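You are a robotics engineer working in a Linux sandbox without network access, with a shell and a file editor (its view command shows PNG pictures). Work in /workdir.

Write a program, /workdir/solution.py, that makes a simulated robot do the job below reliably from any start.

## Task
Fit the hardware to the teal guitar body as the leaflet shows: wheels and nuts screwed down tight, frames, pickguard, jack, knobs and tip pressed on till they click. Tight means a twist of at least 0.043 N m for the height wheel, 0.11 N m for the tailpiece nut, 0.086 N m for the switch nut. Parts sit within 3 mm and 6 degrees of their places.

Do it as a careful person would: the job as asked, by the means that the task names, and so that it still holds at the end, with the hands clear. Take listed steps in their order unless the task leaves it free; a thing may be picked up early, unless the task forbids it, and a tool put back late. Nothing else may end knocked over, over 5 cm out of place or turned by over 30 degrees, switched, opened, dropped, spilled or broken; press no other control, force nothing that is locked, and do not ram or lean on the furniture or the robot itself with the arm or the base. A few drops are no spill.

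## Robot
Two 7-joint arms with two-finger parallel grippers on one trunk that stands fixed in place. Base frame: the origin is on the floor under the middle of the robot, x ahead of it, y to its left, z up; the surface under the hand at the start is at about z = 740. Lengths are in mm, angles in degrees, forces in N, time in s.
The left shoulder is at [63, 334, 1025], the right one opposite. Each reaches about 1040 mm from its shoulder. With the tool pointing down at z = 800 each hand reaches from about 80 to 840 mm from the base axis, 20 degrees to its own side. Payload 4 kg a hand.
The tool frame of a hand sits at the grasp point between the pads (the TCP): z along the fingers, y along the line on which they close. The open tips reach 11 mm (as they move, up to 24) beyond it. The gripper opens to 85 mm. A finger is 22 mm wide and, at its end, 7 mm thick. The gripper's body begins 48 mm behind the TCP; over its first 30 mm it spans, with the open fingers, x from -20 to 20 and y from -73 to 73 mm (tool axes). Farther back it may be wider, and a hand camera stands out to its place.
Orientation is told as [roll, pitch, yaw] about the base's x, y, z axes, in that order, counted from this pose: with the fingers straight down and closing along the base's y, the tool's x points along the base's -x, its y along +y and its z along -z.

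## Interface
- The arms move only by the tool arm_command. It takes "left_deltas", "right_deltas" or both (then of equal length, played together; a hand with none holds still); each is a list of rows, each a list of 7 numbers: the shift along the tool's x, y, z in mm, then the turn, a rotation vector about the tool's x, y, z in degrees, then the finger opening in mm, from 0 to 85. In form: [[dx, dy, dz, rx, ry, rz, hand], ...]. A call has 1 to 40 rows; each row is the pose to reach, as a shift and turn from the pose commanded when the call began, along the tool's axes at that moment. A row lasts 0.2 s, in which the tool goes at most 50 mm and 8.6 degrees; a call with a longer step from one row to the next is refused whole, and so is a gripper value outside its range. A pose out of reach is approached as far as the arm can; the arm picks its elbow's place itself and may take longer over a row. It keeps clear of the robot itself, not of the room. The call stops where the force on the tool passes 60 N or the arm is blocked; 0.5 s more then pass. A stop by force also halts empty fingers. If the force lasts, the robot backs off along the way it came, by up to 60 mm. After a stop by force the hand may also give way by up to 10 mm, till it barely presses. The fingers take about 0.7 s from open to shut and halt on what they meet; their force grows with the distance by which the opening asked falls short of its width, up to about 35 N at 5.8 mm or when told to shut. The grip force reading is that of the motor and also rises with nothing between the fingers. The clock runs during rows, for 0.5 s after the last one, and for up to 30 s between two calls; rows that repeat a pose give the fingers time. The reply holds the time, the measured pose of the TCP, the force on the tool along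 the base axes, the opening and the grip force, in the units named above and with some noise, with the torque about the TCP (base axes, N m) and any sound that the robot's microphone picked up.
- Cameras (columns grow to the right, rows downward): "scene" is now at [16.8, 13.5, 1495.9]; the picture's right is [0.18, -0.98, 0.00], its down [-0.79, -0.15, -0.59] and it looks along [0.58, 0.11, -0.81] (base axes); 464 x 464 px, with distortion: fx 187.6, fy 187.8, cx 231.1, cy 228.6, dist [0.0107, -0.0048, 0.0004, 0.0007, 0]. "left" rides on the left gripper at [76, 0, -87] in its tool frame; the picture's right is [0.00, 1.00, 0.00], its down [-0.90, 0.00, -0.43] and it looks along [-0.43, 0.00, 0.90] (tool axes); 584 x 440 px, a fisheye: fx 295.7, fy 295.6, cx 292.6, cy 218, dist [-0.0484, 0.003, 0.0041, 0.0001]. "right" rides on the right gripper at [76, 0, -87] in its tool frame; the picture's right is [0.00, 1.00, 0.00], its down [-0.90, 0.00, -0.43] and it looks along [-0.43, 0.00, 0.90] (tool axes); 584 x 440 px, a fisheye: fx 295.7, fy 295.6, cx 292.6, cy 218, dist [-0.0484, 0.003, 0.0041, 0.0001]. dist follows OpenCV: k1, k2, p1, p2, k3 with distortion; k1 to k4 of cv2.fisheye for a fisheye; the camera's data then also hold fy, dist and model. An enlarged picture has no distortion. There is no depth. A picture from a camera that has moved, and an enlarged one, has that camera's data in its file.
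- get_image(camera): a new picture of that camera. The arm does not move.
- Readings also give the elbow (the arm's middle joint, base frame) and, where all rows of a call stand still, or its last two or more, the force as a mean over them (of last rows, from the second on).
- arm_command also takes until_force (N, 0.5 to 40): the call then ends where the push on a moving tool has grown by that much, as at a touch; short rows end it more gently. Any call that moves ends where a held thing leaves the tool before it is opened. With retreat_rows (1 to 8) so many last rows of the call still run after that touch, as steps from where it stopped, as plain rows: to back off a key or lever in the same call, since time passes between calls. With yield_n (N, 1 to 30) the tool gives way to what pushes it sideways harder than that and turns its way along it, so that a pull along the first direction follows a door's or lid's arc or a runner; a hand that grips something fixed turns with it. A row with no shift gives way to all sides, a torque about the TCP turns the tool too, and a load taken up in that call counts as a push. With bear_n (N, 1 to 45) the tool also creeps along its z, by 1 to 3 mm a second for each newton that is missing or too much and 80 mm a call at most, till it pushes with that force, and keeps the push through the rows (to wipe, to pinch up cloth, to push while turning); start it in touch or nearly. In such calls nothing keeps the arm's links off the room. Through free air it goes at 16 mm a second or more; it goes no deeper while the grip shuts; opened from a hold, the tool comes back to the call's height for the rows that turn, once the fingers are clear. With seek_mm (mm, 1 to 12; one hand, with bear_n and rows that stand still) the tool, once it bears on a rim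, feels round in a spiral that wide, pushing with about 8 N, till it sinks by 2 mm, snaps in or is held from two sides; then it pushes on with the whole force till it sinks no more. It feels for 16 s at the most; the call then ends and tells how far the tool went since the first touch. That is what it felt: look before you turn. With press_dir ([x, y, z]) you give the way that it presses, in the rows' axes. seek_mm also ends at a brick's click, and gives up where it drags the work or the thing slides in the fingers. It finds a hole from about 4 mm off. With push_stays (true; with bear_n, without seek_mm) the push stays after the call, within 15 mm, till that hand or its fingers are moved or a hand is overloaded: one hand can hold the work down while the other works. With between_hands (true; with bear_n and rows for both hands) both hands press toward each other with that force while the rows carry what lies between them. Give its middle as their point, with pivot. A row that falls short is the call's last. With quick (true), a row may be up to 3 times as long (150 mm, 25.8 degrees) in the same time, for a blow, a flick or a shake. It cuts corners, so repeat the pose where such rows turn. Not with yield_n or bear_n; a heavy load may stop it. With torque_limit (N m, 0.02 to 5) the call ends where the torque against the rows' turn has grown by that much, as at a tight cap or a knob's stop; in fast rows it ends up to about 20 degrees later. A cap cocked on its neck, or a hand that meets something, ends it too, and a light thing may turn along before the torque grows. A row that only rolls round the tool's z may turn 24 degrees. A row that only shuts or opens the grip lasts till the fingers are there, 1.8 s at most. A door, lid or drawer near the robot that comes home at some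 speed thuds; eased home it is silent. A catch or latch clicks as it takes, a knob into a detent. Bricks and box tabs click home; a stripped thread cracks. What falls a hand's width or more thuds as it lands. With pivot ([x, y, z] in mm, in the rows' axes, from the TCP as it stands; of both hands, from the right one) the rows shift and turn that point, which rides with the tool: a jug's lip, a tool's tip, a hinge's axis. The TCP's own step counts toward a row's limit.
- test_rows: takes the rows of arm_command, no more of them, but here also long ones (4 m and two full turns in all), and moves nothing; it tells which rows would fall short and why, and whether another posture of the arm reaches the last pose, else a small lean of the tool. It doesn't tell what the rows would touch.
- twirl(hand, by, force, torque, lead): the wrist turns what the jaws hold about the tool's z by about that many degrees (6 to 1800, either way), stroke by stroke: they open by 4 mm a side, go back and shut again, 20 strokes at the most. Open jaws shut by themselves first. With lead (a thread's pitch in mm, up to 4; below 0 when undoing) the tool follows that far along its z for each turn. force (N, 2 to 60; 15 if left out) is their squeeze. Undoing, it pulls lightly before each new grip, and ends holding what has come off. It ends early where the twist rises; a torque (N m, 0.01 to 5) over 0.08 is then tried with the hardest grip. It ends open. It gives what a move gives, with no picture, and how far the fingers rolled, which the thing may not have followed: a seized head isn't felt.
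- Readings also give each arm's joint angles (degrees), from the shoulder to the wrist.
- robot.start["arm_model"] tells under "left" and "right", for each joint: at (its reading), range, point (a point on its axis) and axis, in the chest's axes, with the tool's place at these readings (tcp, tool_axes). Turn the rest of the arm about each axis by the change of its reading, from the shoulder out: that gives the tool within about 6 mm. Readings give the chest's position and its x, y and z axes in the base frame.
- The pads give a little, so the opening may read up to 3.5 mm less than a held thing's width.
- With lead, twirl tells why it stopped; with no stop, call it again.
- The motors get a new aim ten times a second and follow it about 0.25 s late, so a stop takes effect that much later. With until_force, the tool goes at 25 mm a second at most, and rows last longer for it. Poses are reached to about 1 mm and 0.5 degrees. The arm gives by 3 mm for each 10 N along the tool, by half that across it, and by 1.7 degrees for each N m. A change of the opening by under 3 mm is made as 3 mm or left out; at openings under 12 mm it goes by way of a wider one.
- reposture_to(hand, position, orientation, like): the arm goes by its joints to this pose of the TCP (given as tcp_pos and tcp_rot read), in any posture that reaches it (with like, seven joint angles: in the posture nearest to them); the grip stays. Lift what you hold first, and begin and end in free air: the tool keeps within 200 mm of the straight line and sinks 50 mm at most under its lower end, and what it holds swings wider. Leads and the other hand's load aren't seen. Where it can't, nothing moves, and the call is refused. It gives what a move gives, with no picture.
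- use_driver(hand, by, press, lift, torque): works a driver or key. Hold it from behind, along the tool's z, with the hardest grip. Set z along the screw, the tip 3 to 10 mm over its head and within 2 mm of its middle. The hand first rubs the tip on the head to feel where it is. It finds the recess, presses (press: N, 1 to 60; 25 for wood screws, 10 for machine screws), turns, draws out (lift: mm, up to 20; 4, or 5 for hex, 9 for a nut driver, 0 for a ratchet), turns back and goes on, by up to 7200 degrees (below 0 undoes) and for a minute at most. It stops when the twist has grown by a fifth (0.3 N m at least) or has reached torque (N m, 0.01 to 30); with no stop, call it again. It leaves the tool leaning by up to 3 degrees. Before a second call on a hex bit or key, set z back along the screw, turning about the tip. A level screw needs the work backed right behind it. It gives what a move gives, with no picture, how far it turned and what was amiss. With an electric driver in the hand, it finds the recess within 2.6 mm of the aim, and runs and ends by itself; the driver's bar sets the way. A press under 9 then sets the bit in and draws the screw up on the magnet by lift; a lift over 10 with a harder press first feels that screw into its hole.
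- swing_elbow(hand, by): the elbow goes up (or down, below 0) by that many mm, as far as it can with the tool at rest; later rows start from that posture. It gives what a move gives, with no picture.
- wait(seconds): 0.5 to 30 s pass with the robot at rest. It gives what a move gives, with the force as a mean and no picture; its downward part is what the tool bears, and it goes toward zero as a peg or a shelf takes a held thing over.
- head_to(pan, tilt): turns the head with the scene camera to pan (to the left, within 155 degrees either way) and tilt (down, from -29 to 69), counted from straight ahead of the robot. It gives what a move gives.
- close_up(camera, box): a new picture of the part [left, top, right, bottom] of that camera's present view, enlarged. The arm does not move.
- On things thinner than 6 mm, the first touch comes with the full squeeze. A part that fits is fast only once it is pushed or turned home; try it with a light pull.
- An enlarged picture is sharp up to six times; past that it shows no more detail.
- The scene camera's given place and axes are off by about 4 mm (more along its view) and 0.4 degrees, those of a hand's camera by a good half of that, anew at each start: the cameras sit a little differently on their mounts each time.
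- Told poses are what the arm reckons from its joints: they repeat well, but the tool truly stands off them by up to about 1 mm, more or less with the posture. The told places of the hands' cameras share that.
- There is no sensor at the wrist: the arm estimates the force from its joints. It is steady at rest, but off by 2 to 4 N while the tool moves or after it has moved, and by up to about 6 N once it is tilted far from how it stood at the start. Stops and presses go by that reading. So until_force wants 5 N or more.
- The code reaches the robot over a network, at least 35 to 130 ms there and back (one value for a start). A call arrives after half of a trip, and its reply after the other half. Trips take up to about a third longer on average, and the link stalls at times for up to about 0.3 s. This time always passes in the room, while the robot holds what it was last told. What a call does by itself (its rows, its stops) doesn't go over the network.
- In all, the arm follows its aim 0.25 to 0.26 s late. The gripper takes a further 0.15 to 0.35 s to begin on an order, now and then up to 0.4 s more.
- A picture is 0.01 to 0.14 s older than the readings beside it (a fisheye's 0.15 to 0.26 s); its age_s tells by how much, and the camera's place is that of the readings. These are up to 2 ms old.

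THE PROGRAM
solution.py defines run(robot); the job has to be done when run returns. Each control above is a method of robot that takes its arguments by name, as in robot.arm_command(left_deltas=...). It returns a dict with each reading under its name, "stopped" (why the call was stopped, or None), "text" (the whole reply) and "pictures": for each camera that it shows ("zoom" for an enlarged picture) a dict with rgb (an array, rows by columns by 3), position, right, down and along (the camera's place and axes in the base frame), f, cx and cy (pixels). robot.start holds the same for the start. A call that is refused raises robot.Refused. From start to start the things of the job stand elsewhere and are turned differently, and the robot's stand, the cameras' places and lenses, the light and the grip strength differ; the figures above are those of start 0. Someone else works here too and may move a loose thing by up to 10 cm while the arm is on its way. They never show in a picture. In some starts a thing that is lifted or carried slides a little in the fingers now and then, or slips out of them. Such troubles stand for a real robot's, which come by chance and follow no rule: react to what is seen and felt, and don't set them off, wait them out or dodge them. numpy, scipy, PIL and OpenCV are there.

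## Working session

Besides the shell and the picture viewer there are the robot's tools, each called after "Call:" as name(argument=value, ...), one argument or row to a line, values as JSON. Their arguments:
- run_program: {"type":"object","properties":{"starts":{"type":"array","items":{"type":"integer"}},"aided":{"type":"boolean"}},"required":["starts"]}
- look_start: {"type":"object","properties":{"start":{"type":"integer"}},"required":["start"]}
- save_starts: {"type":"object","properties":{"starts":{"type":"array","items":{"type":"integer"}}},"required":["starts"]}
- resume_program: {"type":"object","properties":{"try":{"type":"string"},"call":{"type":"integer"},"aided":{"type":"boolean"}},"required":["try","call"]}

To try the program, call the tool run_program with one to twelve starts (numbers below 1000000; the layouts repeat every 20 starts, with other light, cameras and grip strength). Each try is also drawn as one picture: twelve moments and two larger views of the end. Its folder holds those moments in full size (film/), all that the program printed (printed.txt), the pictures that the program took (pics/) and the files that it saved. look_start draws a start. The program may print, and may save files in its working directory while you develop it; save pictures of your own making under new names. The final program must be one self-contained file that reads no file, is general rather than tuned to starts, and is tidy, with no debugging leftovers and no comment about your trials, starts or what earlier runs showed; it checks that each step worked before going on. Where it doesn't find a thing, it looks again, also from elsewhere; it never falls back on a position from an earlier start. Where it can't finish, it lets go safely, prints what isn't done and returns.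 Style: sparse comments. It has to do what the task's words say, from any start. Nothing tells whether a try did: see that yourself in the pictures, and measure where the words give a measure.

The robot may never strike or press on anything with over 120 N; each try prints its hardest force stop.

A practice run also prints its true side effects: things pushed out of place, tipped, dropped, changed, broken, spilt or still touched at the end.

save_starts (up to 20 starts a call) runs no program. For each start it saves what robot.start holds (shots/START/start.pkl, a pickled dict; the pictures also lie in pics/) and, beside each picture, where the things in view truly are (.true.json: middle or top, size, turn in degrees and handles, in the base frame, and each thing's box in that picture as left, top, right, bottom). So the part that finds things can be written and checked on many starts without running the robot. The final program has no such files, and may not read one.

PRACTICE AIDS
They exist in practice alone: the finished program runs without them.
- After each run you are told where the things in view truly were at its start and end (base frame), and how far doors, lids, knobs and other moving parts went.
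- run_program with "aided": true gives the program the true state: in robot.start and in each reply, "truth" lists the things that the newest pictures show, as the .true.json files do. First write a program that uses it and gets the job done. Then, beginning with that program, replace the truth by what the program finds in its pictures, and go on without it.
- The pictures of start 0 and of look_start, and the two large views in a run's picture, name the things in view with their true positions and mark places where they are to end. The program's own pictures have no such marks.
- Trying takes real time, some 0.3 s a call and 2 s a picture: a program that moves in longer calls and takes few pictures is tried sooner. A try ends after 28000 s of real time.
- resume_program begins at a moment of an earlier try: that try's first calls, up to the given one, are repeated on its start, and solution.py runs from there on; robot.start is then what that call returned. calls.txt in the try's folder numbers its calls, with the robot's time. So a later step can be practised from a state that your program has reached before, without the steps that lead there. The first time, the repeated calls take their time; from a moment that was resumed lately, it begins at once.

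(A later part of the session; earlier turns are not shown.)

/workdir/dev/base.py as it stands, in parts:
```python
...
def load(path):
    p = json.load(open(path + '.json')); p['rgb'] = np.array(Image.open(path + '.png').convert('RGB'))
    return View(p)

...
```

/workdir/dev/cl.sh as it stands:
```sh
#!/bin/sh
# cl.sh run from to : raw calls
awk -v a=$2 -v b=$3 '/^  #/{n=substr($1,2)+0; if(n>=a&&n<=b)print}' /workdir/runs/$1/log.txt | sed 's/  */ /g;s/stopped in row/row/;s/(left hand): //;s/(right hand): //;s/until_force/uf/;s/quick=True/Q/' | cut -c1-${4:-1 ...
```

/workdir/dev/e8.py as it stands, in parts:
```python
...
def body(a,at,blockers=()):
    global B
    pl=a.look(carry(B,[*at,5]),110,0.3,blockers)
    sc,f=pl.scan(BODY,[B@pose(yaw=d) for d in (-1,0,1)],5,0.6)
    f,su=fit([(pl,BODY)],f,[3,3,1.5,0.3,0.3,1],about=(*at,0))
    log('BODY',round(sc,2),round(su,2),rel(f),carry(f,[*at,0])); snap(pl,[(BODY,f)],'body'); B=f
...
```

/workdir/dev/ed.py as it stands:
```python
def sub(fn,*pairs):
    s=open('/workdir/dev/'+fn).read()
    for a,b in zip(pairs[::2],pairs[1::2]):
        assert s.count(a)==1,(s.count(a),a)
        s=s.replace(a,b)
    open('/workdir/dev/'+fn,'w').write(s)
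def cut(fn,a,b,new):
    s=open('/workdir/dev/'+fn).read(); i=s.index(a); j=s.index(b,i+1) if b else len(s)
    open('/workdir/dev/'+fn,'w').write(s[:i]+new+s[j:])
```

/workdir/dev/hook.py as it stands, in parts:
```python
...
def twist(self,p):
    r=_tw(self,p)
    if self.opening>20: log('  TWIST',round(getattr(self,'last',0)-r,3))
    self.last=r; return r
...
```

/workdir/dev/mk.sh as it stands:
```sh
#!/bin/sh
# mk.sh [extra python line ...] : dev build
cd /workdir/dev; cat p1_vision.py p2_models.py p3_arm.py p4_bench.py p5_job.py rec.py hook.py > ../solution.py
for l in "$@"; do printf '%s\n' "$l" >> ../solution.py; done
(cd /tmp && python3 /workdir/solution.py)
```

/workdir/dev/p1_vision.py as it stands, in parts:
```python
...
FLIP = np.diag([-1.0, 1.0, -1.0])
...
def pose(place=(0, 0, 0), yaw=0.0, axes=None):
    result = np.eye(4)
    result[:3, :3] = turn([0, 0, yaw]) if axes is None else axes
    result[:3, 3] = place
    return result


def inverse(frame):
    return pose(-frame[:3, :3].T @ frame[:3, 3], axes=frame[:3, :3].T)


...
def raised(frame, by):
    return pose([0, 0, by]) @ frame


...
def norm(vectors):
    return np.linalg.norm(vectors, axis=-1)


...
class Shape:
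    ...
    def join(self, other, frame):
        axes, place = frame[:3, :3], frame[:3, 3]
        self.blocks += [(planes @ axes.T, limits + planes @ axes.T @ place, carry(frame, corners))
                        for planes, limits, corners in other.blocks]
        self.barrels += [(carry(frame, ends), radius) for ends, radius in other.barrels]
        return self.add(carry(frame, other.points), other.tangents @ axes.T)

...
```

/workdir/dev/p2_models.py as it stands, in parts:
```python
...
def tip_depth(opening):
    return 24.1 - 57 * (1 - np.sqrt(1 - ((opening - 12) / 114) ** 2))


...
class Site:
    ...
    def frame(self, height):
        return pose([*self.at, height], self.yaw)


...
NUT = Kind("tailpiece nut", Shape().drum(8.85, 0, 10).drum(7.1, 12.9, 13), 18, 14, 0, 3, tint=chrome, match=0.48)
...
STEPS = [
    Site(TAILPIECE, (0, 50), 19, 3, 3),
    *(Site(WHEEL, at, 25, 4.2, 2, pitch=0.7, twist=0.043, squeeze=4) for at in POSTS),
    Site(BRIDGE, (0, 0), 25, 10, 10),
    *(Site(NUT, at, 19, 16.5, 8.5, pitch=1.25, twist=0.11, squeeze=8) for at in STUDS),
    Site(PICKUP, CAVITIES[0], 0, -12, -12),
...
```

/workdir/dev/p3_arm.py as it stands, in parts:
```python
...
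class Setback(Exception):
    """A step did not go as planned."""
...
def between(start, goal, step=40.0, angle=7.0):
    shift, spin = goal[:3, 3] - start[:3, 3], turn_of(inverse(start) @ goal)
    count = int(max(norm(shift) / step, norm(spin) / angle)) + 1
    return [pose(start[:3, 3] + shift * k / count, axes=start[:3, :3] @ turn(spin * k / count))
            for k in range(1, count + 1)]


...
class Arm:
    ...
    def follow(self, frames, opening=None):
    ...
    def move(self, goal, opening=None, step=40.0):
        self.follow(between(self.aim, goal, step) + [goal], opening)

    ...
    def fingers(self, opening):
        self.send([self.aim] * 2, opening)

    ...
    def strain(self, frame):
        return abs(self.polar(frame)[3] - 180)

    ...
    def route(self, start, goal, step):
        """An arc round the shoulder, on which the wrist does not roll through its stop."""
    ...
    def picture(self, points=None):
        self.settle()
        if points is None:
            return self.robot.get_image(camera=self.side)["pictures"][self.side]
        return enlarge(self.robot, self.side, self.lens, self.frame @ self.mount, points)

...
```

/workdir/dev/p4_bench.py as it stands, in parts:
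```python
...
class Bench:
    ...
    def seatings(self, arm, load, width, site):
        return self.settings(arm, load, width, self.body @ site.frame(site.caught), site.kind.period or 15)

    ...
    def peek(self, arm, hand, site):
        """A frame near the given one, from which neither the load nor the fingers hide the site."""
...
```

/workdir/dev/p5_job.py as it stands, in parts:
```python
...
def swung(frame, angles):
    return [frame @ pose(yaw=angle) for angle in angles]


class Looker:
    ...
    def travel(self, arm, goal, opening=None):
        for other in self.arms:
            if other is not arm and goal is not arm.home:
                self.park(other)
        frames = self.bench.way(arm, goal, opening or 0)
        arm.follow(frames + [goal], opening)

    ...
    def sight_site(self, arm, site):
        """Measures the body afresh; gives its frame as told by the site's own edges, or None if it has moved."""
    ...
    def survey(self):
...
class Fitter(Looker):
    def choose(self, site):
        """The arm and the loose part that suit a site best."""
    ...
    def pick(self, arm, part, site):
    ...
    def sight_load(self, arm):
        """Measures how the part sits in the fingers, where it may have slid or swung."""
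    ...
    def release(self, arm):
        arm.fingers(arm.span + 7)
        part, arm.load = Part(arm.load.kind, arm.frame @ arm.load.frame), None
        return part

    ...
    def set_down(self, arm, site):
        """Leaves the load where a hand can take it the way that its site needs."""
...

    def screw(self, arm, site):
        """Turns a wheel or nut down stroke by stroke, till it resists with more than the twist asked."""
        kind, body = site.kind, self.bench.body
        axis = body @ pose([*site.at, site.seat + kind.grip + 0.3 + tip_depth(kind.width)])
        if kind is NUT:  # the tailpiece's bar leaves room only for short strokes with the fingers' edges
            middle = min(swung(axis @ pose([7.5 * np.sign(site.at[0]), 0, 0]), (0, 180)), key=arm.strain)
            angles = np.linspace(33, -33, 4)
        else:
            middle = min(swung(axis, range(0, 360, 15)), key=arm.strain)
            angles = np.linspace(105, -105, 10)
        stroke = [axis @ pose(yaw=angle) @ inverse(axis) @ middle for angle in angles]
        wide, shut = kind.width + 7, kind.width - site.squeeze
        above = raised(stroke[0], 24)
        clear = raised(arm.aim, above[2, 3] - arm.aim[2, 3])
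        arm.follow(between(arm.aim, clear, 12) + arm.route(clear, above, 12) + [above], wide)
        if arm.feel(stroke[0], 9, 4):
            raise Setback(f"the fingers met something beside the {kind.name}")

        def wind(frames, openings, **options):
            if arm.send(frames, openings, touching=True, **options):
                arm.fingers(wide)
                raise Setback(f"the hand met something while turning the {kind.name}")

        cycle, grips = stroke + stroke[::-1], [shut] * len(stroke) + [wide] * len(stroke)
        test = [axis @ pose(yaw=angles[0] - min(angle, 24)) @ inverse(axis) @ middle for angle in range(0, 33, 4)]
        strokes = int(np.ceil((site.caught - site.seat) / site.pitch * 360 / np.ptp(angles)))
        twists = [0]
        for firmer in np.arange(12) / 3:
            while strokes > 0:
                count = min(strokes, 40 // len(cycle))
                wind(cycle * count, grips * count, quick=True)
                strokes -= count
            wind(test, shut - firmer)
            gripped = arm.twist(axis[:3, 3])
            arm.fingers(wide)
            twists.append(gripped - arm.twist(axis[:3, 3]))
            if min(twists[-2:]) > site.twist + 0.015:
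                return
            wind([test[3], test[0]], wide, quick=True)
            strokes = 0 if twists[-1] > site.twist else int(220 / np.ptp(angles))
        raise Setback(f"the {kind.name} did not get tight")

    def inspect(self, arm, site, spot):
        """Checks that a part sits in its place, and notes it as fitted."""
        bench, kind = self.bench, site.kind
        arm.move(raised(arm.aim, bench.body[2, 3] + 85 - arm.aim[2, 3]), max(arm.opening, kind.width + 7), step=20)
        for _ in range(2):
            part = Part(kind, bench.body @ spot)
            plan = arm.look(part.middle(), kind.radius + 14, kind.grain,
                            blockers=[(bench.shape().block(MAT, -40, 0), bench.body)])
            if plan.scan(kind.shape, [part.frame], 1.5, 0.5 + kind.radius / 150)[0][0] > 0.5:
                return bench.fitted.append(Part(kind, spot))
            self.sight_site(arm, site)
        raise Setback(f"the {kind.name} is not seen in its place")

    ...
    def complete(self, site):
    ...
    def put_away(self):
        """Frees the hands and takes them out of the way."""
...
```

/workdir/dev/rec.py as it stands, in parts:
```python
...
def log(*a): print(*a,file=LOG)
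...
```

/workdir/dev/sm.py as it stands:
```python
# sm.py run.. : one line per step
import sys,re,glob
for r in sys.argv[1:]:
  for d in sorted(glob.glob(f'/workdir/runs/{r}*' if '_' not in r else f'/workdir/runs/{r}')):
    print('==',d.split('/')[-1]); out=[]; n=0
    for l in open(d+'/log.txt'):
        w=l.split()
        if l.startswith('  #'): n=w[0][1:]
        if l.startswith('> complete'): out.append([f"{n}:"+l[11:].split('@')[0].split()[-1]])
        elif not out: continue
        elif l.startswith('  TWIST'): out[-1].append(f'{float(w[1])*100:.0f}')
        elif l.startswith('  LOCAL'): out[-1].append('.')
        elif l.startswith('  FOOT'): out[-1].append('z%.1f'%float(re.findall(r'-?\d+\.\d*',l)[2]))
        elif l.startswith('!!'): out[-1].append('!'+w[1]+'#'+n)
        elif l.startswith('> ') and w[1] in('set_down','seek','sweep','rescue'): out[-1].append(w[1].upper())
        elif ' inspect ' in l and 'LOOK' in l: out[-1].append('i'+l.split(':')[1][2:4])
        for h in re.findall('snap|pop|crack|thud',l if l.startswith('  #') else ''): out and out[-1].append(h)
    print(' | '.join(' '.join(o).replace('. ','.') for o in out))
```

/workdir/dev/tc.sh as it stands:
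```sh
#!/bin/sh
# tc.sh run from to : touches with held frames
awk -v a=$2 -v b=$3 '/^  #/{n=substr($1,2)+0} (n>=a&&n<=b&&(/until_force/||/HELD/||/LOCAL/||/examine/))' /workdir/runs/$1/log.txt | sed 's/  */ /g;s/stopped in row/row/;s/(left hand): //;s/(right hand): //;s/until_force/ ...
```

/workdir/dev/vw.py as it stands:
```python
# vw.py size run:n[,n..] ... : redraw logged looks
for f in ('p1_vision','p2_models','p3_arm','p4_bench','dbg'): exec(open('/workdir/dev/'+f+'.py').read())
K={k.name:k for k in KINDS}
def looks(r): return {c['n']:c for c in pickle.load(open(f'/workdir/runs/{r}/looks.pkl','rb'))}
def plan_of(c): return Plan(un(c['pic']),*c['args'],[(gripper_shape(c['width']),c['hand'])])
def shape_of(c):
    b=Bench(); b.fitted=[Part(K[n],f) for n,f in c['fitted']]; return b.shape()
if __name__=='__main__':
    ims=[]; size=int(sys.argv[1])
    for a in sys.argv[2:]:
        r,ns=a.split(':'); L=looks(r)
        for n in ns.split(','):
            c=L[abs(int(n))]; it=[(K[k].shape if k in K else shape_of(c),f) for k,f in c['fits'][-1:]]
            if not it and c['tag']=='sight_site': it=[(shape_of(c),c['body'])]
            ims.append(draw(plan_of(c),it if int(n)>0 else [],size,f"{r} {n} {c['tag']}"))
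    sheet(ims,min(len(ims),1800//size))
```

```bash
cd /workdir; dev/cl.sh 021_start9 224 240 190 | sed 's/q7.*ez [0-9]*//'; echo; dev/cl.sh 021_start9 276 322 190 | sed 's/q7.*ez [0-9]*//' | grep -v " 2r w25 Q"; grep -h "^  #" runs/021_start*/log.txt | grep stopped | grep -v TOUCH | sed 's/  */ /g;s/q7.*ez [0-9]*//' | cut -c1-200
```

```text
 #224 409.4 l wait seconds=0.5 > 457.9 182.4 853.5 | 0.1 0.1 179.5 F 1.1 0.8 -0.8 Mz -0.04 w 17.6 34.0 
 #226 411.1 l 3r w0 > 457.6 182.7 836.9 | 0.1 0.1 179.5 F 0.1 -0.2 1.4 Mz 0.12 w 17.6 34.2 
 #227 412.9 l 9r w0 uf=7 > 457.4 182.1 830.9 | 0.1 0.1 179.5 F -0.2 0.4 1.4 Mz 0.09 w 17.6 34.1  row 6 TOUCH
 #228 414.6 l 2r w25 > 458.5 182.2 830.7 | 0.1 -0.4 179.5 F -0.6 1.0 1.2 Mz 0.07 w 24.4 0.1 
 #229 416.8 l 8r w25 > 451.7 178.3 846.4 | 0.0 -0.1 -147.3 F 0.2 0.8 0.6 Mz 0.04 w 24.4 0.1 
 #230 418.7 l 6r w25 uf=9 > 451.9 178.4 829.2 | 0.0 -0.1 -147.3 F 0.5 0.0 0.0 Mz 0.1 w 24.9 0.1  row 6 TOUCH
 #231 420.1 l 4r w25 > 451.3 178.0 869.2 | 0.0 -0.1 -147.3 F 1.1 1.1 -0.6 Mz 0.08 w 24.9 0.0 
 #232 421.4 l 4r w25 > 451.2 178.5 846.5 | 0.0 -0.1 -147.3 F 1.1 0.2 2.0 Mz 0.19 w 24.4 0.0 
 #233 423.2 l 6r w25 uf=9 > 450.9 178.0 822.9 | 0.0 -0.1 -147.3 F 1.3 0.1 2.5 Mz 0.18 w 24.4 0.1 
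 #234 438.1 l 40r w25 Q > 451.9 177.6 823.2 | -0.1 0.1 -146.7 F 0.6 0.5 0.8 Mz 0.04 w 24.4 0.0 
 #235 452.4 l 40r w25 Q > 450.8 177.3 822.9 | 0.0 -0.2 -146.8 F 0.6 1.0 0.9 Mz 0.09 w 24.9 0.0 
 #236 466.8 l 40r w25 Q > 450.5 177.4 823.7 | -0.3 -0.1 -146.9 F 1.0 1.4 -0.3 Mz 0.02 w 24.9 0.2 
 #237 481.3 l 40r w25 Q > 451.2 177.5 823.6 | -0.3 0.0 -146.9 F 1.1 1.1 0.3 Mz 0.25 w 24.9 0.1 
 #238 495.7 l 40r w25 Q > 451.3 177.5 823.5 | -0.1 -0.2 -147.0 F 0.7 0.5 -0.2 Mz 0.17 w 24.9 0.0 
 #239 509.8 l 40r w25 Q > 451.1 177.9 823.4 | -0.2 -0.1 -146.8 F 0.2 0.5 0.4 Mz 0.16 w 25.3 0.0 
 #240 524.5 l 40r w25 Q > 450.8 177.6 823.1 | 0.0 0.1 -147.1 F 1.2 0.0 0.2 Mz 0.13 w 25.5 0.0 

 #276 611.6 l wait seconds=0.5 > 540.4 183.1 853.9 | -0.1 0.2 -165.1 F -0.2 -0.5 -0.1 Mz 0.18 w 18.0 33.8 
 #278 613.2 l 3r w0 > 540.4 183.6 836.7 | 0.0 0.2 -165.1 F 0.4 0.0 1.8 Mz 0.15 w 18.0 33.7 
 #279 615.7 l 9r w0 uf=7 > 540.2 183.1 830.6 | -0.1 0.2 -165.1 F 1.1 -0.4 1.9 Mz 0.22 w 17.6 33.7  row 9 TOUCH
 #280 617.0 l 2r w25 > 540.3 183.1 830.6 | -0.3 -0.2 -165.1 F 0.7 -0.2 1.7 Mz 0.23 w 24.9 0.1 
 #281 618.8 l 6r w25 > 546.1 186.4 846.9 | -0.1 -0.1 -147.7 F -1.4 0.6 0.8 Mz 0.13 w 24.9 0.0 
 #282 620.7 l 7r w25 uf=9 > 546.1 187.5 822.6 | -0.2 -0.2 -147.2 F 0.7 0.6 1.8 Mz 0.1 w 24.9 0.1 
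 #283 635.3 l 40r w25 Q > 545.8 186.8 823.0 | 0.0 -0.1 -147.0 F -0.3 -0.4 0.7 Mz 0.13 w 25.5 0.0 
 #284 649.4 l 40r w25 Q > 545.8 186.9 823.4 | 0.1 -0.1 -147.3 F -0.2 0.4 0.8 Mz 0.14 w 24.4 0.2 
 #285 663.9 l 40r w25 Q > 545.8 186.4 823.3 | 0.0 0.1 -146.9 F 1.0 0.1 -0.5 Mz 0.1 w 24.9 0.1 
 #286 679.0 l 40r w25 Q > 545.7 186.9 823.0 | 0.1 -0.2 -147.0 F 0.3 -1.1 0.8 Mz 0.1 w 24.9 0.0 
 #287 693.3 l 40r w25 Q > 546.0 186.4 823.0 | 0.1 -0.2 -147.1 F 0.7 -0.5 0.5 Mz 0.18 w 24.9 0.1 
 #288 708.3 l 40r w25 Q > 546.2 186.9 823.3 | 0.2 -0.2 -146.8 F 0.5 0.0 0.1 Mz 0.15 w 24.9 0.2 
 #289 722.4 l 40r w25 Q > 545.9 186.9 823.3 | 0.3 -0.1 -147.3 F 0.3 -1.0 0.2 Mz 0.22 w 25.3 0.0 
 #290 725.2 l 9r w10 > 546.7 184.1 822.8 | -0.2 -0.1 -171.2 F -0.9 0.8 1.6 Mz 0.24 w 17.6 22.4 
 #291 726.5 l 2r w25 > 546.7 184.1 822.8 | -0.2 -0.1 -171.2 F -0.4 0.3 1.4 Mz 0.23 w 24.9 0.1 
 #293 736.5 l 24r w25 Q > 546.0 186.6 823.2 | 0.2 -0.2 -147.0 F -0.1 -0.7 0.7 Mz 0.23 w 25.3 0.0 
 #294 739.3 l 9r w10 > 546.7 183.9 823.2 | -0.2 0.0 -171.3 F 0.6 1.7 0.3 Mz 0.1 w 17.6 22.1 
 #295 740.6 l 2r w25 > 546.8 183.9 823.2 | -0.2 0.0 -171.4 F 0.9 1.3 0.3 Mz 0.06 w 24.9 0.1 
 #297 750.2 l 24r w25 Q > 545.8 187.3 823.1 | 0.1 -0.3 -146.9 F 0.4 -0.9 0.5 Mz 0.18 w 25.3 0.1 
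 #298 753.0 l 9r w9 > 547.1 184.1 823.0 | -0.1 -0.3 -171.3 F -2.6 2.9 0.9 Mz 0.14 w 18.0 27.5 
 #299 754.3 l 2r w25 > 547.0 184.0 823.0 | -0.1 0.2 -171.4 F -0.1 0.9 0.5 Mz 0.15 w 24.9 0.1 
 #301 764.1 l 24r w25 Q > 545.8 187.1 823.0 | 0.2 -0.2 -147.1 F 0.7 -0.1 0.4 Mz 0.1 w 25.3 0.0 
 #302 766.9 l 9r w9 > 550.6 184.8 823.1 | 0.0 0.2 -171.1 F 5.7 1.3 0.5 Mz 0.14 w 17.6 25.7 
 #303 768.6 l 2r w25 > 550.6 184.8 823.2 | -0.1 0.2 -171.1 F -0.4 0.9 0.5 Mz 0.09 w 25.3 0.1 
 #305 778.5 l 24r w25 Q > 545.7 186.8 822.7 | 0.0 0.0 -147.2 F 1.0 0.5 1.4 Mz 0.04 w 25.5 0.4 
 #306 781.5 l 9r w9 > 547.3 186.6 822.4 | -0.2 -0.3 -171.1 F -1.1 3.1 0.8 Mz 0.15 w 17.2 24.4 
 #307 782.8 l 2r w25 > 547.6 183.8 823.3 | 0.2 0.1 -171.4 F 0.4 -0.3 0.3 Mz 0.2 w 25.3 0.1 
 #309 792.6 l 24r w25 Q > 546.0 188.0 823.1 | 0.1 -0.2 -146.9 F -0.8 1.9 0.7 Mz 0.09 w 25.5 1.5 
 #310 795.4 l 9r w8 > 546.8 187.4 822.9 | -0.2 -0.3 -170.6 F -3.1 7.1 1.3 Mz 0.21 w 16.7 27.9 
 #311 797.1 l 2r w25 > 546.9 187.4 822.9 | -0.2 -0.3 -170.4 F -1.5 1.1 1.1 Mz 0.24 w 25.5 0.1 
 #313 806.1 l 24r w25 Q > 550.9 177.1 823.0 | -0.4 0.3 153.5 F 0.5 0.7 0.0 Mz 0.07 w 9.9 0.1  row 20 the held thing left the tool
 #314 807.4 l 2r w25 > 551.0 176.9 823.2 | -0.4 0.3 153.5 F 0.6 0.7 -0.2 Mz 0.02 w 25.3 0.1 
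 #315 808.8 l 4r w25 > 551.3 178.0 863.8 | -0.4 0.4 153.5 F 0.4 -0.6 -0.9 Mz 0.07 w 25.3 0.1 
 #316 811.5 l 11r w25 > 545.4 186.9 847.2 | 0.1 0.1 -147.4 F 0.7 -0.8 0.2 Mz 0.2 w 25.3 0.1 
 #317 813.7 l 7r w25 uf=9 > 545.4 188.1 825.8 | -0.1 0.1 -147.5 F 0.6 1.9 0.3 Mz 0.05 w 25.5 0.8  row 7 TOUCH
 #318 815.0 l 4r w25 > 545.6 187.3 866.9 | 0.1 0.1 -147.4 F 0.3 -0.7 -0.5 Mz 0.05 w 25.3 0.0 
 #319 816.4 l 4r w25 > 545.6 186.2 847.2 | 0.0 0.0 -147.0 F 0.6 0.0 2.0 Mz 0.13 w 25.3 0.0 
 #320 818.4 l 7r w25 uf=9 > 545.4 188.1 823.3 | -0.3 0.0 -147.0 F -0.7 1.9 2.6 Mz 0.23 w 25.5 1.4 
 #321 825.9 l 40r w25 Q > 551.1 183.1 823.9 | -0.4 0.8 173.9 F 1.4 1.6 -1.2 Mz 0.06 w 8.8 1.0  row 19 the held thing left the tool
 #322 827.3 l 2r w25 > 550.9 183.1 823.8 | -0.4 0.8 173.9 F 0.3 1.4 -0.6 Mz 0.06 w 24.9 0.0 
 #311 822.4 l 24r w25 quick=True > 439.9 237.7 820.9 | 0.0 -1.6 151.8 F 1.3 0.5 -0.8 Mz -0.12 w 10.1 0.1  stopped in row 20 (left hand): the held thing left the tool
 #353 1032.2 l 24r w25 quick=True > 441.8 235.7 822.0 | -0.1 -1.1 156.3 F 0.3 0.1 -1.2 Mz -0.06 w 10.1 0.1  stopped in row 20 (left hand): the held thing left the tool
 #313 806.1 l 24r w25 quick=True > 550.9 177.1 823.0 | -0.4 0.3 153.5 F 0.5 0.7 0.0 Mz 0.07 w 9.9 0.1  stopped in row 20 (left hand): the held thing left the tool
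 #321 825.9 l 40r w25 quick=True > 551.1 183.1 823.9 | -0.4 0.8 173.9 F 1.4 1.6 -1.2 Mz 0.06 w 8.8 1.0  stopped in row 19 (left hand): the held thing left the tool
```

```bash
cd /workdir/dev
python3 - <<'EOF'
from ed import *
cut('p5_job.py','    def screw','    def inspect','''    def screw(self, arm, site):
        """Turns a wheel or nut down stroke by stroke, till it resists with more than the twist asked."""
        kind = site.kind
        axis = self.bench.body @ pose([*site.at, site.seat + kind.grip + 0.3 + tip_depth(kind.width)])
        if kind is NUT:  # the tailpiece's bar leaves room only for short strokes with the fingers' edges
            holds, angles = swung(pose([6.5 * np.sign(site.at[0]), 0, 0]), (0, 180)), np.linspace(25, -25, 3)
        else:
            holds, angles = swung(pose(), range(0, 360, 15)), np.linspace(105, -105, 10)
        hold = min(holds, key=lambda hold: arm.strain(axis @ hold))
        wide, shut = kind.width + 7, kind.width - site.squeeze

        def hand(angle):
            return axis @ pose(yaw=angle) @ hold

        def wind(path, openings, **options):
            if arm.send([hand(angle) for angle in path], openings, touching=True, **options):
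                arm.fingers(wide)
                raise Setback(f"the hand met something while turning the {kind.name}")

        def resistance(angle):
            wind(angle - np.array([0, 4, 7, 10]), 0)
            gripped = arm.twist(axis[:3, 3])
            arm.fingers(wide)
            return gripped - arm.twist(axis[:3, 3])

        above = raised(hand(angles[1]), 24)
        clear = raised(arm.aim, above[2, 3] - arm.aim[2, 3])
        arm.follow(between(arm.aim, clear, 12) + arm.route(clear, above, 12) + [above], wide)
        if arm.feel(hand(angles[1]), 9, 4):
            raise Setback(f"the fingers met something beside the {kind.name}")
        wind(angles[[0, 0]], wide, quick=True)
        cycle, grips = [*angles, *angles[::-1]], [shut] * len(angles) + [wide] * len(angles)
        strokes = round((site.caught - site.seat) / site.pitch * 360 / np.ptp(angles))
        for _ in range(8):
            while strokes > 0:
                count = min(strokes, 40 // len(cycle))
                wind(cycle * count, grips * count, quick=True)
                strokes -= count
            # The twist that the fingers keep up depends on how they lie on the facets.
            twists = sorted(resistance(angles[0] - 10 * k) for k in range(4))
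            if twists[-1] > site.twist + 0.03 and twists[-2] > 0.06:
                return
            wind(angles[0] - np.array([20, 0]), wide, quick=True)
            strokes = 0 if twists[-1] > 0.07 else int(220 / np.ptp(angles))
        raise Setback(f"the {kind.name} did not get tight")

''')
sub('hook.py','QUIET=(','''_feel=Arm.feel
def foot(a): return (inverse(JOB.bench.body)@a.frame@a.load.frame)[:3,3]
def feel(self,*a):
    r=_feel(self,*a)
    if self.load: log('  FELT',foot(self))
    return r
Arm.feel=feel
QUIET=(''')
open('x2.py','w').write('''
def truth(a):
    a.picture(); B=JOB.bench.body
    log('  TRU',[(t['foot_top_z'],t['centre'][2],t['yaw']) for t in NEW if t['name'] in ('height wheel','tailpiece nut','switch nut') and norm(np.subtract(t['centre'][:2],a.frame[:2,3]))<12],[t['centre'] for t in NEW if t['name']=='tailpiece'])
_send=Arm.send
def send(self,frames,opening=None,touching=False,**k):
    r=_send(self,frames,opening,touching,**k)
    if k.get('quick'): truth(self)
    return r
Arm.send=send
def probe(job,site,trials):
    b=job.bench
    while True:
        arm,part=job.choose(site); job.pick(arm,part,site)
        if b.seatings(arm,arm.load,arm.span,site): break
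        job.set_down(arm,site)
    spot=inverse(b.body)@b.seatings(arm,arm.load,arm.span,site)[0]
    for nudge,mode in trials:
        def hand(body,h): return body@pose([*nudge,h-site.caught])@spot@inverse(arm.load.frame)
        job.travel(arm,b.peek(arm,hand(b.body,max(site.entry+20,38)),site)); body=job.sight_site(arm,site)
        arm.move(hand(body,max(site.entry+20,38)),step=25); job.sight_load(arm); arm.move(hand(body,site.entry+4),step=15)
        arm.heard.clear(); arm.feel(hand(body,site.caught-5),7,1.4); f0=foot(arm)-[*site.at,0]; txt=''
        if mode=='push': arm.feel(hand(body,site.caught-9),14,1.4)
        else: txt=arm.send([arm.aim]*(2 if mode=='seek' else 10),press_dir=(FLIP@-arm.aim[2,:3]).tolist(),**(dict(bear_n=9,seek_mm=2.5) if mode=='seek' else dict(bear_n=9,yield_n=1)))
        log('PROBE',site.kind.name,nudge,mode,f0,foot(arm)-[*site.at,0],arm.force,b.body[:2,3],arm.heard,txt)
        if arm.heard: 
            job.release(arm); job.inspect(arm,site,raised(spot,site.seat-site.caught)); return
        arm.move(raised(arm.aim,site.entry+10-foot(arm)[2]),step=10)
    job.complete(site)
TR=[((0.8,0),'push'),((0,-0.8),'seek'),((-0.8,0),'yield'),((0,1.8),'push'),((-1.8,0),'seek'),((1.3,1.3),'seek')]
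def MAIN(job):
    job.survey(); s=int(os.getcwd().split('start')[-1])
    for i,tr in {9:[(0,0),(4,0),(5,0)],0:[(1,0),(2,0),(12,TR[3:]),(13,TR)],2:[(11,TR),(17,0),(18,0),(19,TR)]}[s]:
        try: probe(job,STEPS[i],tr) if tr else job.complete(STEPS[i])
        except Exception as e: log('SKIPPED',traceback.format_exc(limit=-2)); job.put_away()
    job.put_away(); job.robot.head_to(pan=150,tilt=-20)
''')
EOF
python3 fake.py 3 | tail -5; ./mk.sh "$(cat x2.py)"
```

```text
   strain 176.73731637466835
   strain 176.91367048760432
   knob left dist 235 cost 6 tilt 6 w 19
3 20 sim 866 cpu 7
```

Call:
run_program(
  starts=[0,2,9],
  aided=true,
)

```text
start 0: the program ran to its end; ended at 569 s after 349 calls; force stops 0; side effects: none; picture: runs/022_start0/film.png
truly, at the start (base frame, mm): cream pickup middle [462.0, -229.0, 753.0], turned -96.0 degrees; black pickup middle [444.0, -316.0, 753.0], turned -84.0 degrees; guitar bridge middle [613.0, 358.0, 747.0], turned -91.0 degrees; tailpiece middle [621.0, 493.0, 748.0], turned 108.0 degrees; control plate middle [723.0, 450.0, 753.0], turned -79.0 degrees; switch ring middle [721.0, -400.0, 753.0], turned -97.0 degrees; pickup frame middle [642.0, -227.0, 744.0], turned -104.0 degrees; pickup frame middle [647.0, -310.0, 744.0], turned -99.0 degrees; height wheel middle [505.0, 376.0, 744.0], turned 58.0 degrees; tailpiece nut middle [435.0, 623.0, 747.0], turned -80.0 degrees; height wheel middle [765.0, 323.0, 744.0], turned 90.0 degrees; tailpiece nut middle [576.0, 557.0, 747.0], turned -78.0 degrees; gold dome knob middle [441.0, 389.0, 749.0], turned 102.0 degrees; gold dome knob middle [491.0, 487.0, 749.0], turned 94.0 degrees; gold dome knob middle [527.0, 561.0, 749.0],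 turned 73.0 degrees; gold dome knob middle [541.0, 327.0, 749.0], turned 147.0 degrees
truly, at the end (base frame, mm): cream pickup middle [462.0, -229.0, 753.0], turned -96.0 degrees; black pickup middle [444.0, -316.0, 753.0], turned -84.0 degrees; guitar bridge middle [613.0, 358.0, 747.0], turned -91.0 degrees; tailpiece middle [621.0, 493.0, 748.0], turned 108.0 degrees; control plate middle [493.0, 159.0, 788.0], turned -90.0 degrees; pickup frame middle [642.0, -227.0, 744.0], turned -104.0 degrees; pickup frame middle [647.0, -310.0, 744.0], turned -99.0 degrees; height wheel middle [633.0, 83.0, 793.0], turned 28.0 degrees; tailpiece nut middle [435.0, 623.0, 747.0], turned -80.0 degrees; height wheel middle [559.0, 83.0, 793.0], turned 59.0 degrees; gold dome knob middle [441.0, 389.0, 749.0], turned 102.0 degrees; gold dome knob middle [493.0, 93.0, 799.0], turned 46.0 degrees; switch nut middle [496.0, -379.0, 744.0], turned -54.0 degrees; switch tip middle [741.0, -310.0, 749.0], turned 18.0 degrees; output jack middle [637.0, -408.0, 751.0], turned 119.0 degrees; pickguard middle [827.0, -215.0, 753.0], turned -121.0 degrees
FAILED

start 2: the program ran to its end; ended at 575 s after 354 calls; force stops 0; side effects: none; picture: runs/022_start2/film.png
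truly, at the start (base frame, mm): cream pickup middle [394.0, -153.0, 753.0], turned 103.0 degrees; black pickup middle [314.0, -163.0, 753.0], turned 163.0 degrees; guitar bridge middle [427.0, 664.0, 747.0], turned 69.0 degrees; tailpiece middle [454.0, 434.0, 748.0], turned -89.0 degrees; control plate middle [623.0, 504.0, 753.0], turned -79.0 degrees; switch ring middle [652.0, -286.0, 753.0], turned -58.0 degrees; pickup frame middle [542.0, -153.0, 744.0], turned 168.0 degrees; pickup frame middle [502.0, -285.0, 744.0], turned -168.0 degrees; height wheel middle [388.0, 532.0, 744.0], turned 175.0 degrees; tailpiece nut middle [826.0, 481.0, 747.0], turned -49.0 degrees; height wheel middle [332.0, 560.0, 744.0], turned -41.0 degrees; tailpiece nut middle [343.0, 495.0, 747.0], turned -35.0 degrees; gold dome knob middle [556.0, 632.0, 749.0], turned 133.0 degrees; gold dome knob middle [307.0, 333.0, 749.0], turned -11.0 degrees; gold dome knob middle [422.0, 479.0, 749.0], turned 112.0 degrees; gold dome knob middle [484.0, 593.0, 749.0], turned 31.0 degrees
truly, at the end (base frame, mm): cream pickup middle [394.0, -153.0, 753.0], turned 103.0 degrees; black pickup middle [314.0, -163.0, 753.0], turned 163.0 degrees; guitar bridge middle [427.0, 664.0, 747.0], turned 69.0 degrees; tailpiece middle [454.0, 434.0, 748.0], turned -89.0 degrees; control plate middle [623.0, 504.0, 753.0], turned -79.0 degrees; switch ring middle [586.0, 34.0, 788.0], turned -29.0 degrees; pickup frame middle [542.0, -153.0, 744.0], turned 168.0 degrees; pickup frame middle [502.0, -285.0, 744.0], turned -168.0 degrees; height wheel middle [388.0, 532.0, 744.0], turned 175.0 degrees; tailpiece nut middle [826.0, 481.0, 747.0], turned -49.0 degrees; height wheel middle [332.0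, 560.0, 744.0], turned -41.0 degrees; tailpiece nut middle [343.0, 495.0, 747.0], turned -35.0 degrees; gold dome knob middle [556.0, 632.0, 749.0], turned 133.0 degrees; gold dome knob middle [307.0, 333.0, 749.0], turned -11.0 degrees; gold dome knob middle [422.0, 479.0, 749.0], turned 112.0 degrees; gold dome knob middle [484.0, 593.0, 749.0], turned 31.0 degrees

start 9: the program ran to its end; ended at 471 s after 212 calls; force stops 0; side effects: none; picture: runs/022_start9/film.png
truly, at the start (base frame, mm): cream pickup middle [415.0, -266.0, 753.0], turned -179.0 degrees; black pickup middle [344.0, -254.0, 753.0], turned -176.0 degrees; guitar bridge middle [480.0, 604.0, 747.0], turned -7.0 degrees; tailpiece middle [357.0, 528.0, 748.0], turned -85.0 degrees; control plate middle [621.0, 502.0, 753.0], turned -60.0 degrees; switch ring middle [712.0, -207.0, 753.0], turned -109.0 degrees; pickup frame middle [490.0, -162.0, 744.0], turned -87.0 degrees; pickup frame middle [521.0, -246.0, 744.0], turned -60.0 degrees; height wheel middle [535.0, 591.0, 744.0], turned 116.0 degrees; tailpiece nut middle [486.0, 531.0, 747.0], turned -169.0 degrees; height wheel middle [363.0, 476.0, 744.0], turned -100.0 degrees; tailpiece nut middle [354.0, 438.0, 747.0], turned 107.0 degrees; gold dome knob middle [710.0, 544.0, 749.0], turned -86.0 degrees; gold dome knob middle [528.0, 407.0, 749.0], turned 31.0 degrees; gold dome knob middle [445.0, 454.0, 749.0], turned -117.0 degrees; gold dome knob middle [401.0, 428.0, 749.0], turned -146.0 degrees
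truly, at the end (base frame, mm): cream pickup middle [415.0, -266.0, 753.0], turned -179.0 degrees; black pickup middle [344.0, -254.0, 753.0], turned -176.0 degrees; tailpiece middle [499.0, 182.0, 798.0], turned -90.0 degrees; control plate middle [621.0, 502.0, 753.0], turned -60.0 degrees; pickup frame middle [490.0, -162.0, 744.0], turned -87.0 degrees; pickup frame middle [521.0, -246.0, 744.0], turned -60.0 degrees; tailpiece nut middle [539.0, 182.0, 803.0], turned 130.0 degrees; height wheel middle [363.0, 476.0, 744.0], turned -100.0 degrees; gold dome knob middle [528.0, 407.0, 749.0], turned 31.0 degrees; gold dome knob middle [445.0, 454.0, 749.0], turned -117.0 degrees; gold dome knob middle [401.0, 428.0, 749.0], turned -146.0 degrees; switch tip middle [461.0, -329.0, 749.0], turned 28.0 degrees; output jack middle [530.0, -321.0, 751.0], turned -20.0 degrees; pickguard middle [622.0, -211.0, 753.0], turned -90.0 degrees; blue card box right lid wing middle [386.0, 797.0, 741.0], turned to 0.0 degrees (shut 90.0, open 0.0); blue card box lid flap middle [503.0, 702.0, 741.0], turned to -0.0 degrees (shut 90.0, open 0.0)
truly, parts that move: blue card box right lid wing turns from 90 (shut) to 0 (open) degrees: 0 at the start, 0 to 0 on the way, 0 at the end; blue card box lid flap turns from 90 (shut) to 0 (open) degrees: -0 at the start, -0 to -0 on the way, -0 at the end
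```

```bash
cd /workdir; python3 dev/sm.py 022; grep -h "PROBE\|Error\|Setback:\|Refused" runs/022_*/log.txt | sed 's/  */ /g' | cut -c1-260; grep -h "TRU \|TWIST" runs/022_start9/log.txt | sed 's/  */ /g;s/TRU//;s/\.0\b//g' | tr -d '\n[]'
```

```text
== 022_start0
88:wheel .z4.4 2 5 10 9 i79 | 131:wheel .z4.2 1 4 9 10 i80 ... | 210:plate ...z4.5 i82 ...... | 308:knob SET_DOWN z3.4 ..z4.1 snap i73
== 022_start2
149:jack ...!insert#177 ...!insert#205 ...!insert#233 z-48.7 | 241:ring .z2.0 i81 | 259:nut .z7.9 1 0 1 -3 11 10 19 19 i76 ..snap z15.3 i69
== 022_start9
75:tailpiece .z2.8 i82 | 96:nut .z16.3 18 22 2 5 i80 | 152:nut .z16.6 -1 17 16 5 i80
PROBE control plate (0, 1.8) push [ 0.85 1.59 14.77] [ 0.49 1.42 14.56] [-1. 2.9 0.9] [598.16 82.28] [] 
PROBE control plate (-1.8, 0) seek [-0.95 0.68 2.32] [-0.73 -0.53 2.42] [13.3 -1.5 8. ] [598.16 82.23] [] None
PROBE control plate (1.3, 1.3) seek [ 1.52 1.75 15.48] [-0.67 0.42 3.88] [1.2 2.1 2.9] [595.74 82.95] [] stopped in row 2 (left hand): it sank and bears again, or is held from two sides; the commanded pose is now the measured one
PROBE knob (0.8, 0) push [ 0.16 -0.19 12.15] [1.76 0.12 8.25] [ 1.4 1.7 -7.3] [595.59 83.27] [] 
PROBE knob (0, -0.8) seek [-0.97 -0.64 12.25] [-3.65 -1.19 5.53] [1.1 3.1 1.3] [595.46 83.15] [] stopped in row 2 (left hand): it sank and bears again, or is held from two sides; the commanded pose is now the measured one
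PROBE knob (-0.8, 0) yield [-0.76 0.02 2.41] [-0.61 -0.15 2.36] [0.9 5.1 9.1] [596.02 83.53] [] None
PROBE knob (0, 1.8) push [ 0.65 1.36 16.56] [-0.18 1.57 16.49] [ 3. 1.6 -1. ] [595.7 83.63] [] 
PROBE knob (-1.8, 0) seek [-2.07 0.1 15.55] [-4.15 -0.9 10.65] [3.4 1.7 3. ] [595.79 83.36] [] stopped in row 2 (left hand): it sank and bears again, or is held from two sides; the commanded pose is now the measured one
PROBE knob (1.3, 1.3) seek [ 1.03 0.76 16.43] [-2.27 -0.4 9.04] [0.9 2.7 0.6] [595.66 83.53] [] stopped in row 2 (left hand): it sank and bears again, or is held from two sides; the commanded pose is now the measured one
<run_path>.Setback: the left arm fell short: out of reach
PROBE jack (0.8, 0) push [ 1.29 -0.05 -4.61] [ 2.25 -0.56 -5.02] [ 0.9 -0.6 0.7] [497.47 182.57] [] 
PROBE jack (0, -0.8) seek [-0.23 -0.53 -4.89] [ -3.71 0.76 -12.11] [ 0.4 -0.2 0.1] [497.48 182.34] [] stopped in row 2 (left hand): it sank and bears again, or is held from two sides; the commanded pose is now the measured one
PROBE jack (-0.8, 0) yield [-0.27 0.04 -5.14] [-0.17 0.09 -5.25] [ 0.2 -0.2 9.8] [497.29 182.11] [] None
PROBE jack (0, 1.8) push [ 0.18 1.64 -5.13] [ 0.49 1.8 -5.13] [ 0.7 -0.3 -0.5] [497.64 182.13] [] 
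PROBE jack (-1.8, 0) seek [-1.75 0.32 -5.26] [ -4.24 1.1 -10.86] [ 1.4 -0.5 0.5] [497.46 182.36] [] stopped in row 2 (left hand): it sank and bears again, or is held from two sides; the commanded pose is now the measured one
PROBE jack (1.3, 1.3) seek [ 1.84 1.27 -5.26] [ 5.74 4.28 -4.96] [0.8 1.5 6. ] [497.24 182.49] [] None
<run_path>.Setback: the jack did not slide into its place
PROBE switch tip (0.8, 0) push [ 0.15 0.04 19.73] [ 0.09 -0.09 19.03] [-2.2 -2.2 2.7] [499.18 182.08] [] 
PROBE switch tip (0, -0.8) seek [ 0.36 -0.19 19.4 ] [ 0.36 0.03 15.3 ] [-0.3 0.3 -0.4] [498.83 182.04] ['snap'] stopped in row 2 (right hand): it sank and bears again, or is held from two sides; the commanded pose is now the measured one
  (803, 818, 811, 61) 498, 182, 798  (802, 817, 810, 125) 498, 182, 798  (801, 816, 809, -176) 498, 182, 798  (800, 815, 808, -115) 498, 182, 798  (799, 814, 807, -52) 498, 182, 798  (798, 813, 806, 8) 498, 182, 798  (797, 812, 804, 69) 498, 182, 798  (796, 811, 803, 137) 498, 182, 798  (796, 810, 803, 48) 498, 182, 798 TWIST 0.185 TWIST 0.215 TWIST 0.022 TWIST 0.047  (803, 818, 811, 146) 498, 182, 798  (802, 817, 810, -155) 498, 182, 798  (801, 816, 809, -93) 498, 182, 798  (800, 815, 808, -33) 498, 182, 798  (799, 814, 807, 25) 498, 182, 798  (798, 813, 806, 93) 498, 182, 798  (797, 812, 804, 154) 498, 182, 798  (796, 811, 803, -145) 498, 182, 798  (796, 810, 803, 132) 498, 182, 798 TWIST -0.006 TWIST 0.171 TWIST 0.164 TWIST 0.053
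```

```bash
cd /workdir/dev; python3 - <<'EOF'
from ed import *
sub('vw.py',"            if not it and","""            if c['tag']=='sight_load': it=[(K[c['load'][0]].shape,c['fits'][-1][1]@c['load'][1])]
            if c['tag']=='inspect': it=[]
            if not it and""")
EOF
grep -h "LOOK" ../runs/022_start2/log.txt | tail -6 | cut -c1-60; grep -B12 "^Traceback" ../runs/022_start0/log.txt | grep "^  #" | tail -4 | sed 's/  */ /g'; python3 vw.py 600 021_start0:561,572 021_start2:621 021_start9:753,452 022_start2:$(grep LOOK ../runs/022_start2/log.txt | tail -1 | awk '{print $2}') 2>&1 | tail -1; grep LOOK ../runs/021_start0/log.txt | awk '$2>560&&$2<575{print $2,$3}';  grep LOOK ../runs/021_start2/log.txt | awk '$2>610&&$2<625{print $2,$3}'
```

```text
  LOOK 324 examine swiip:0.70 heiel:0.32 fit 0.74 [ 569.43 -
  LOOK 331 sight_site other:0.74 fit 0.66 [499.2  182.09 786
  LOOK 334 sight_load other:0.74 other:0.74 fit 0.81 [586.54
  LOOK 341 sight_site other:0.74 fit 0.66 [498.85 182.02 787
  LOOK 344 sight_load other:0.74 other:0.72 fit 0.73 [585.94
  LOOK 351 inspect swiip:0.69
 #345 561.5 l 2r w0 > 491.5 92.3 838.7 | -0.1 0.0 134.5 F 1.1 2.8 -0.7 Mz 0.05 w 0.0 25.8 q7 -131.7 ez 1321
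 #346 562.7 l 3r w26 > 492.0 92.5 872.0 | -0.1 0.0 134.5 F 0.5 3.0 0.6 Mz -0.07 w 26.0 0.1 q7 -133.5 ez 1334
 #347 563.8 l wait seconds=0.5 > 492.1 92.6 871.7 | -0.1 0.0 134.5 F 0.4 3.1 0.5 Mz -0.07 w 26.0 0.1 q7 -133.5 ez 1334
 #349 568.8 l 22r w26 > 403.4 582.1 989.1 | 0.2 0.4 -82.7 F 1.8 1.9 -0.8 Mz 0.13 w 26.0 0.1 q7 -175.3 ez 1158 left hand out of reach, approached as far as the arm can: row 21 (row 21: joint 6, 7 at its end (1 is at the shoulder); short by 26.0 mm and 8.0 degrees)
KeyError: 572
561 examine
568 sight_site
571 sight_load
617 sight_site
620 sight_load
```

```bash
cd /workdir/dev; cat > q7.py <<'EOF'
import sys,re,glob,numpy as np
for f in sorted(sum([glob.glob(f'/workdir/runs/{r}*/log.txt') for r in sys.argv[1:]],[])):
    out=[]; last={}
    for l in open(f):
        m=re.match(r'  #(\d+) \S+ (\w).*> (\S+) (\S+) (\S+) \| (\S+) (\S+) (\S+) F.*q7 (\S+) ez (\d+)',l)
        if not m: continue
        n,h=m[1],m[2]; x,y,z,r,p,yaw,q7,ez=map(float,m.groups()[2:]); s=1 if h=='l' else -1
        az=np.degrees(np.arctan2(y-s*334,x-63)); roll=(yaw-az)%360; d=(180-s*q7-roll+180)%360-180
        if abs(d)>35 and abs(d-last.get(h,0))>12: out.append(f'#{n}{h} d{d:.0f} r{np.hypot(y-s*334,x-63):.0f} z{z:.0f} roll{roll:.0f} tilt{np.hypot(r,p):.0f} ez{ez:.0f}')
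        last[h]=d
    print(f.split('/')[-2],'; '.join(out[:14]))
EOF
python3 q7.py 021 022; python3 vw.py 600 021_start0:561,571 021_start2:620 021_start9:753,452 022_start2:351
```

```text
021_start0 #130l d-36 r558 z815 roll282 tilt0 ez1245
021_start15 #411l d-36 r338 z842 roll216 tilt0 ez1391
021_start2 #49r d39 r398 z1026 roll90 tilt0 ez1363; #121l d-57 r427 z815 roll291 tilt0 ez1256; #139l d-39 r495 z856 roll228 tilt0 ez1299; #183l d-37 r323 z842 roll195 tilt0 ez1396; #467r d43 r441 z839 roll96 tilt0 ez1319; #490r d36 r400 z1024 roll90 tilt0 ez1375
021_start9 #118l d-46 r447 z815 roll282 tilt0 ez1300; #181l d-38 r513 z839 roll293 tilt0 ez1283; #213l d-36 r311 z842 roll205 tilt0 ez1401; #324r d47 r358 z853 roll80 tilt0 ez1359
022_start0 #181l d-46 r442 z846 roll300 tilt0 ez1308; #310l d51 r521 z838 roll166 tilt42 ez1360; #317l d153 r531 z890 roll166 tilt0 ez1322; #349l d114 r421 z989 roll241 tilt0 ez1158
022_start2 #49r d39 r398 z1026 roll90 tilt0 ez1362
022_start9 #210l d-36 r403 z1024 roll266 tilt0 ez1373
```

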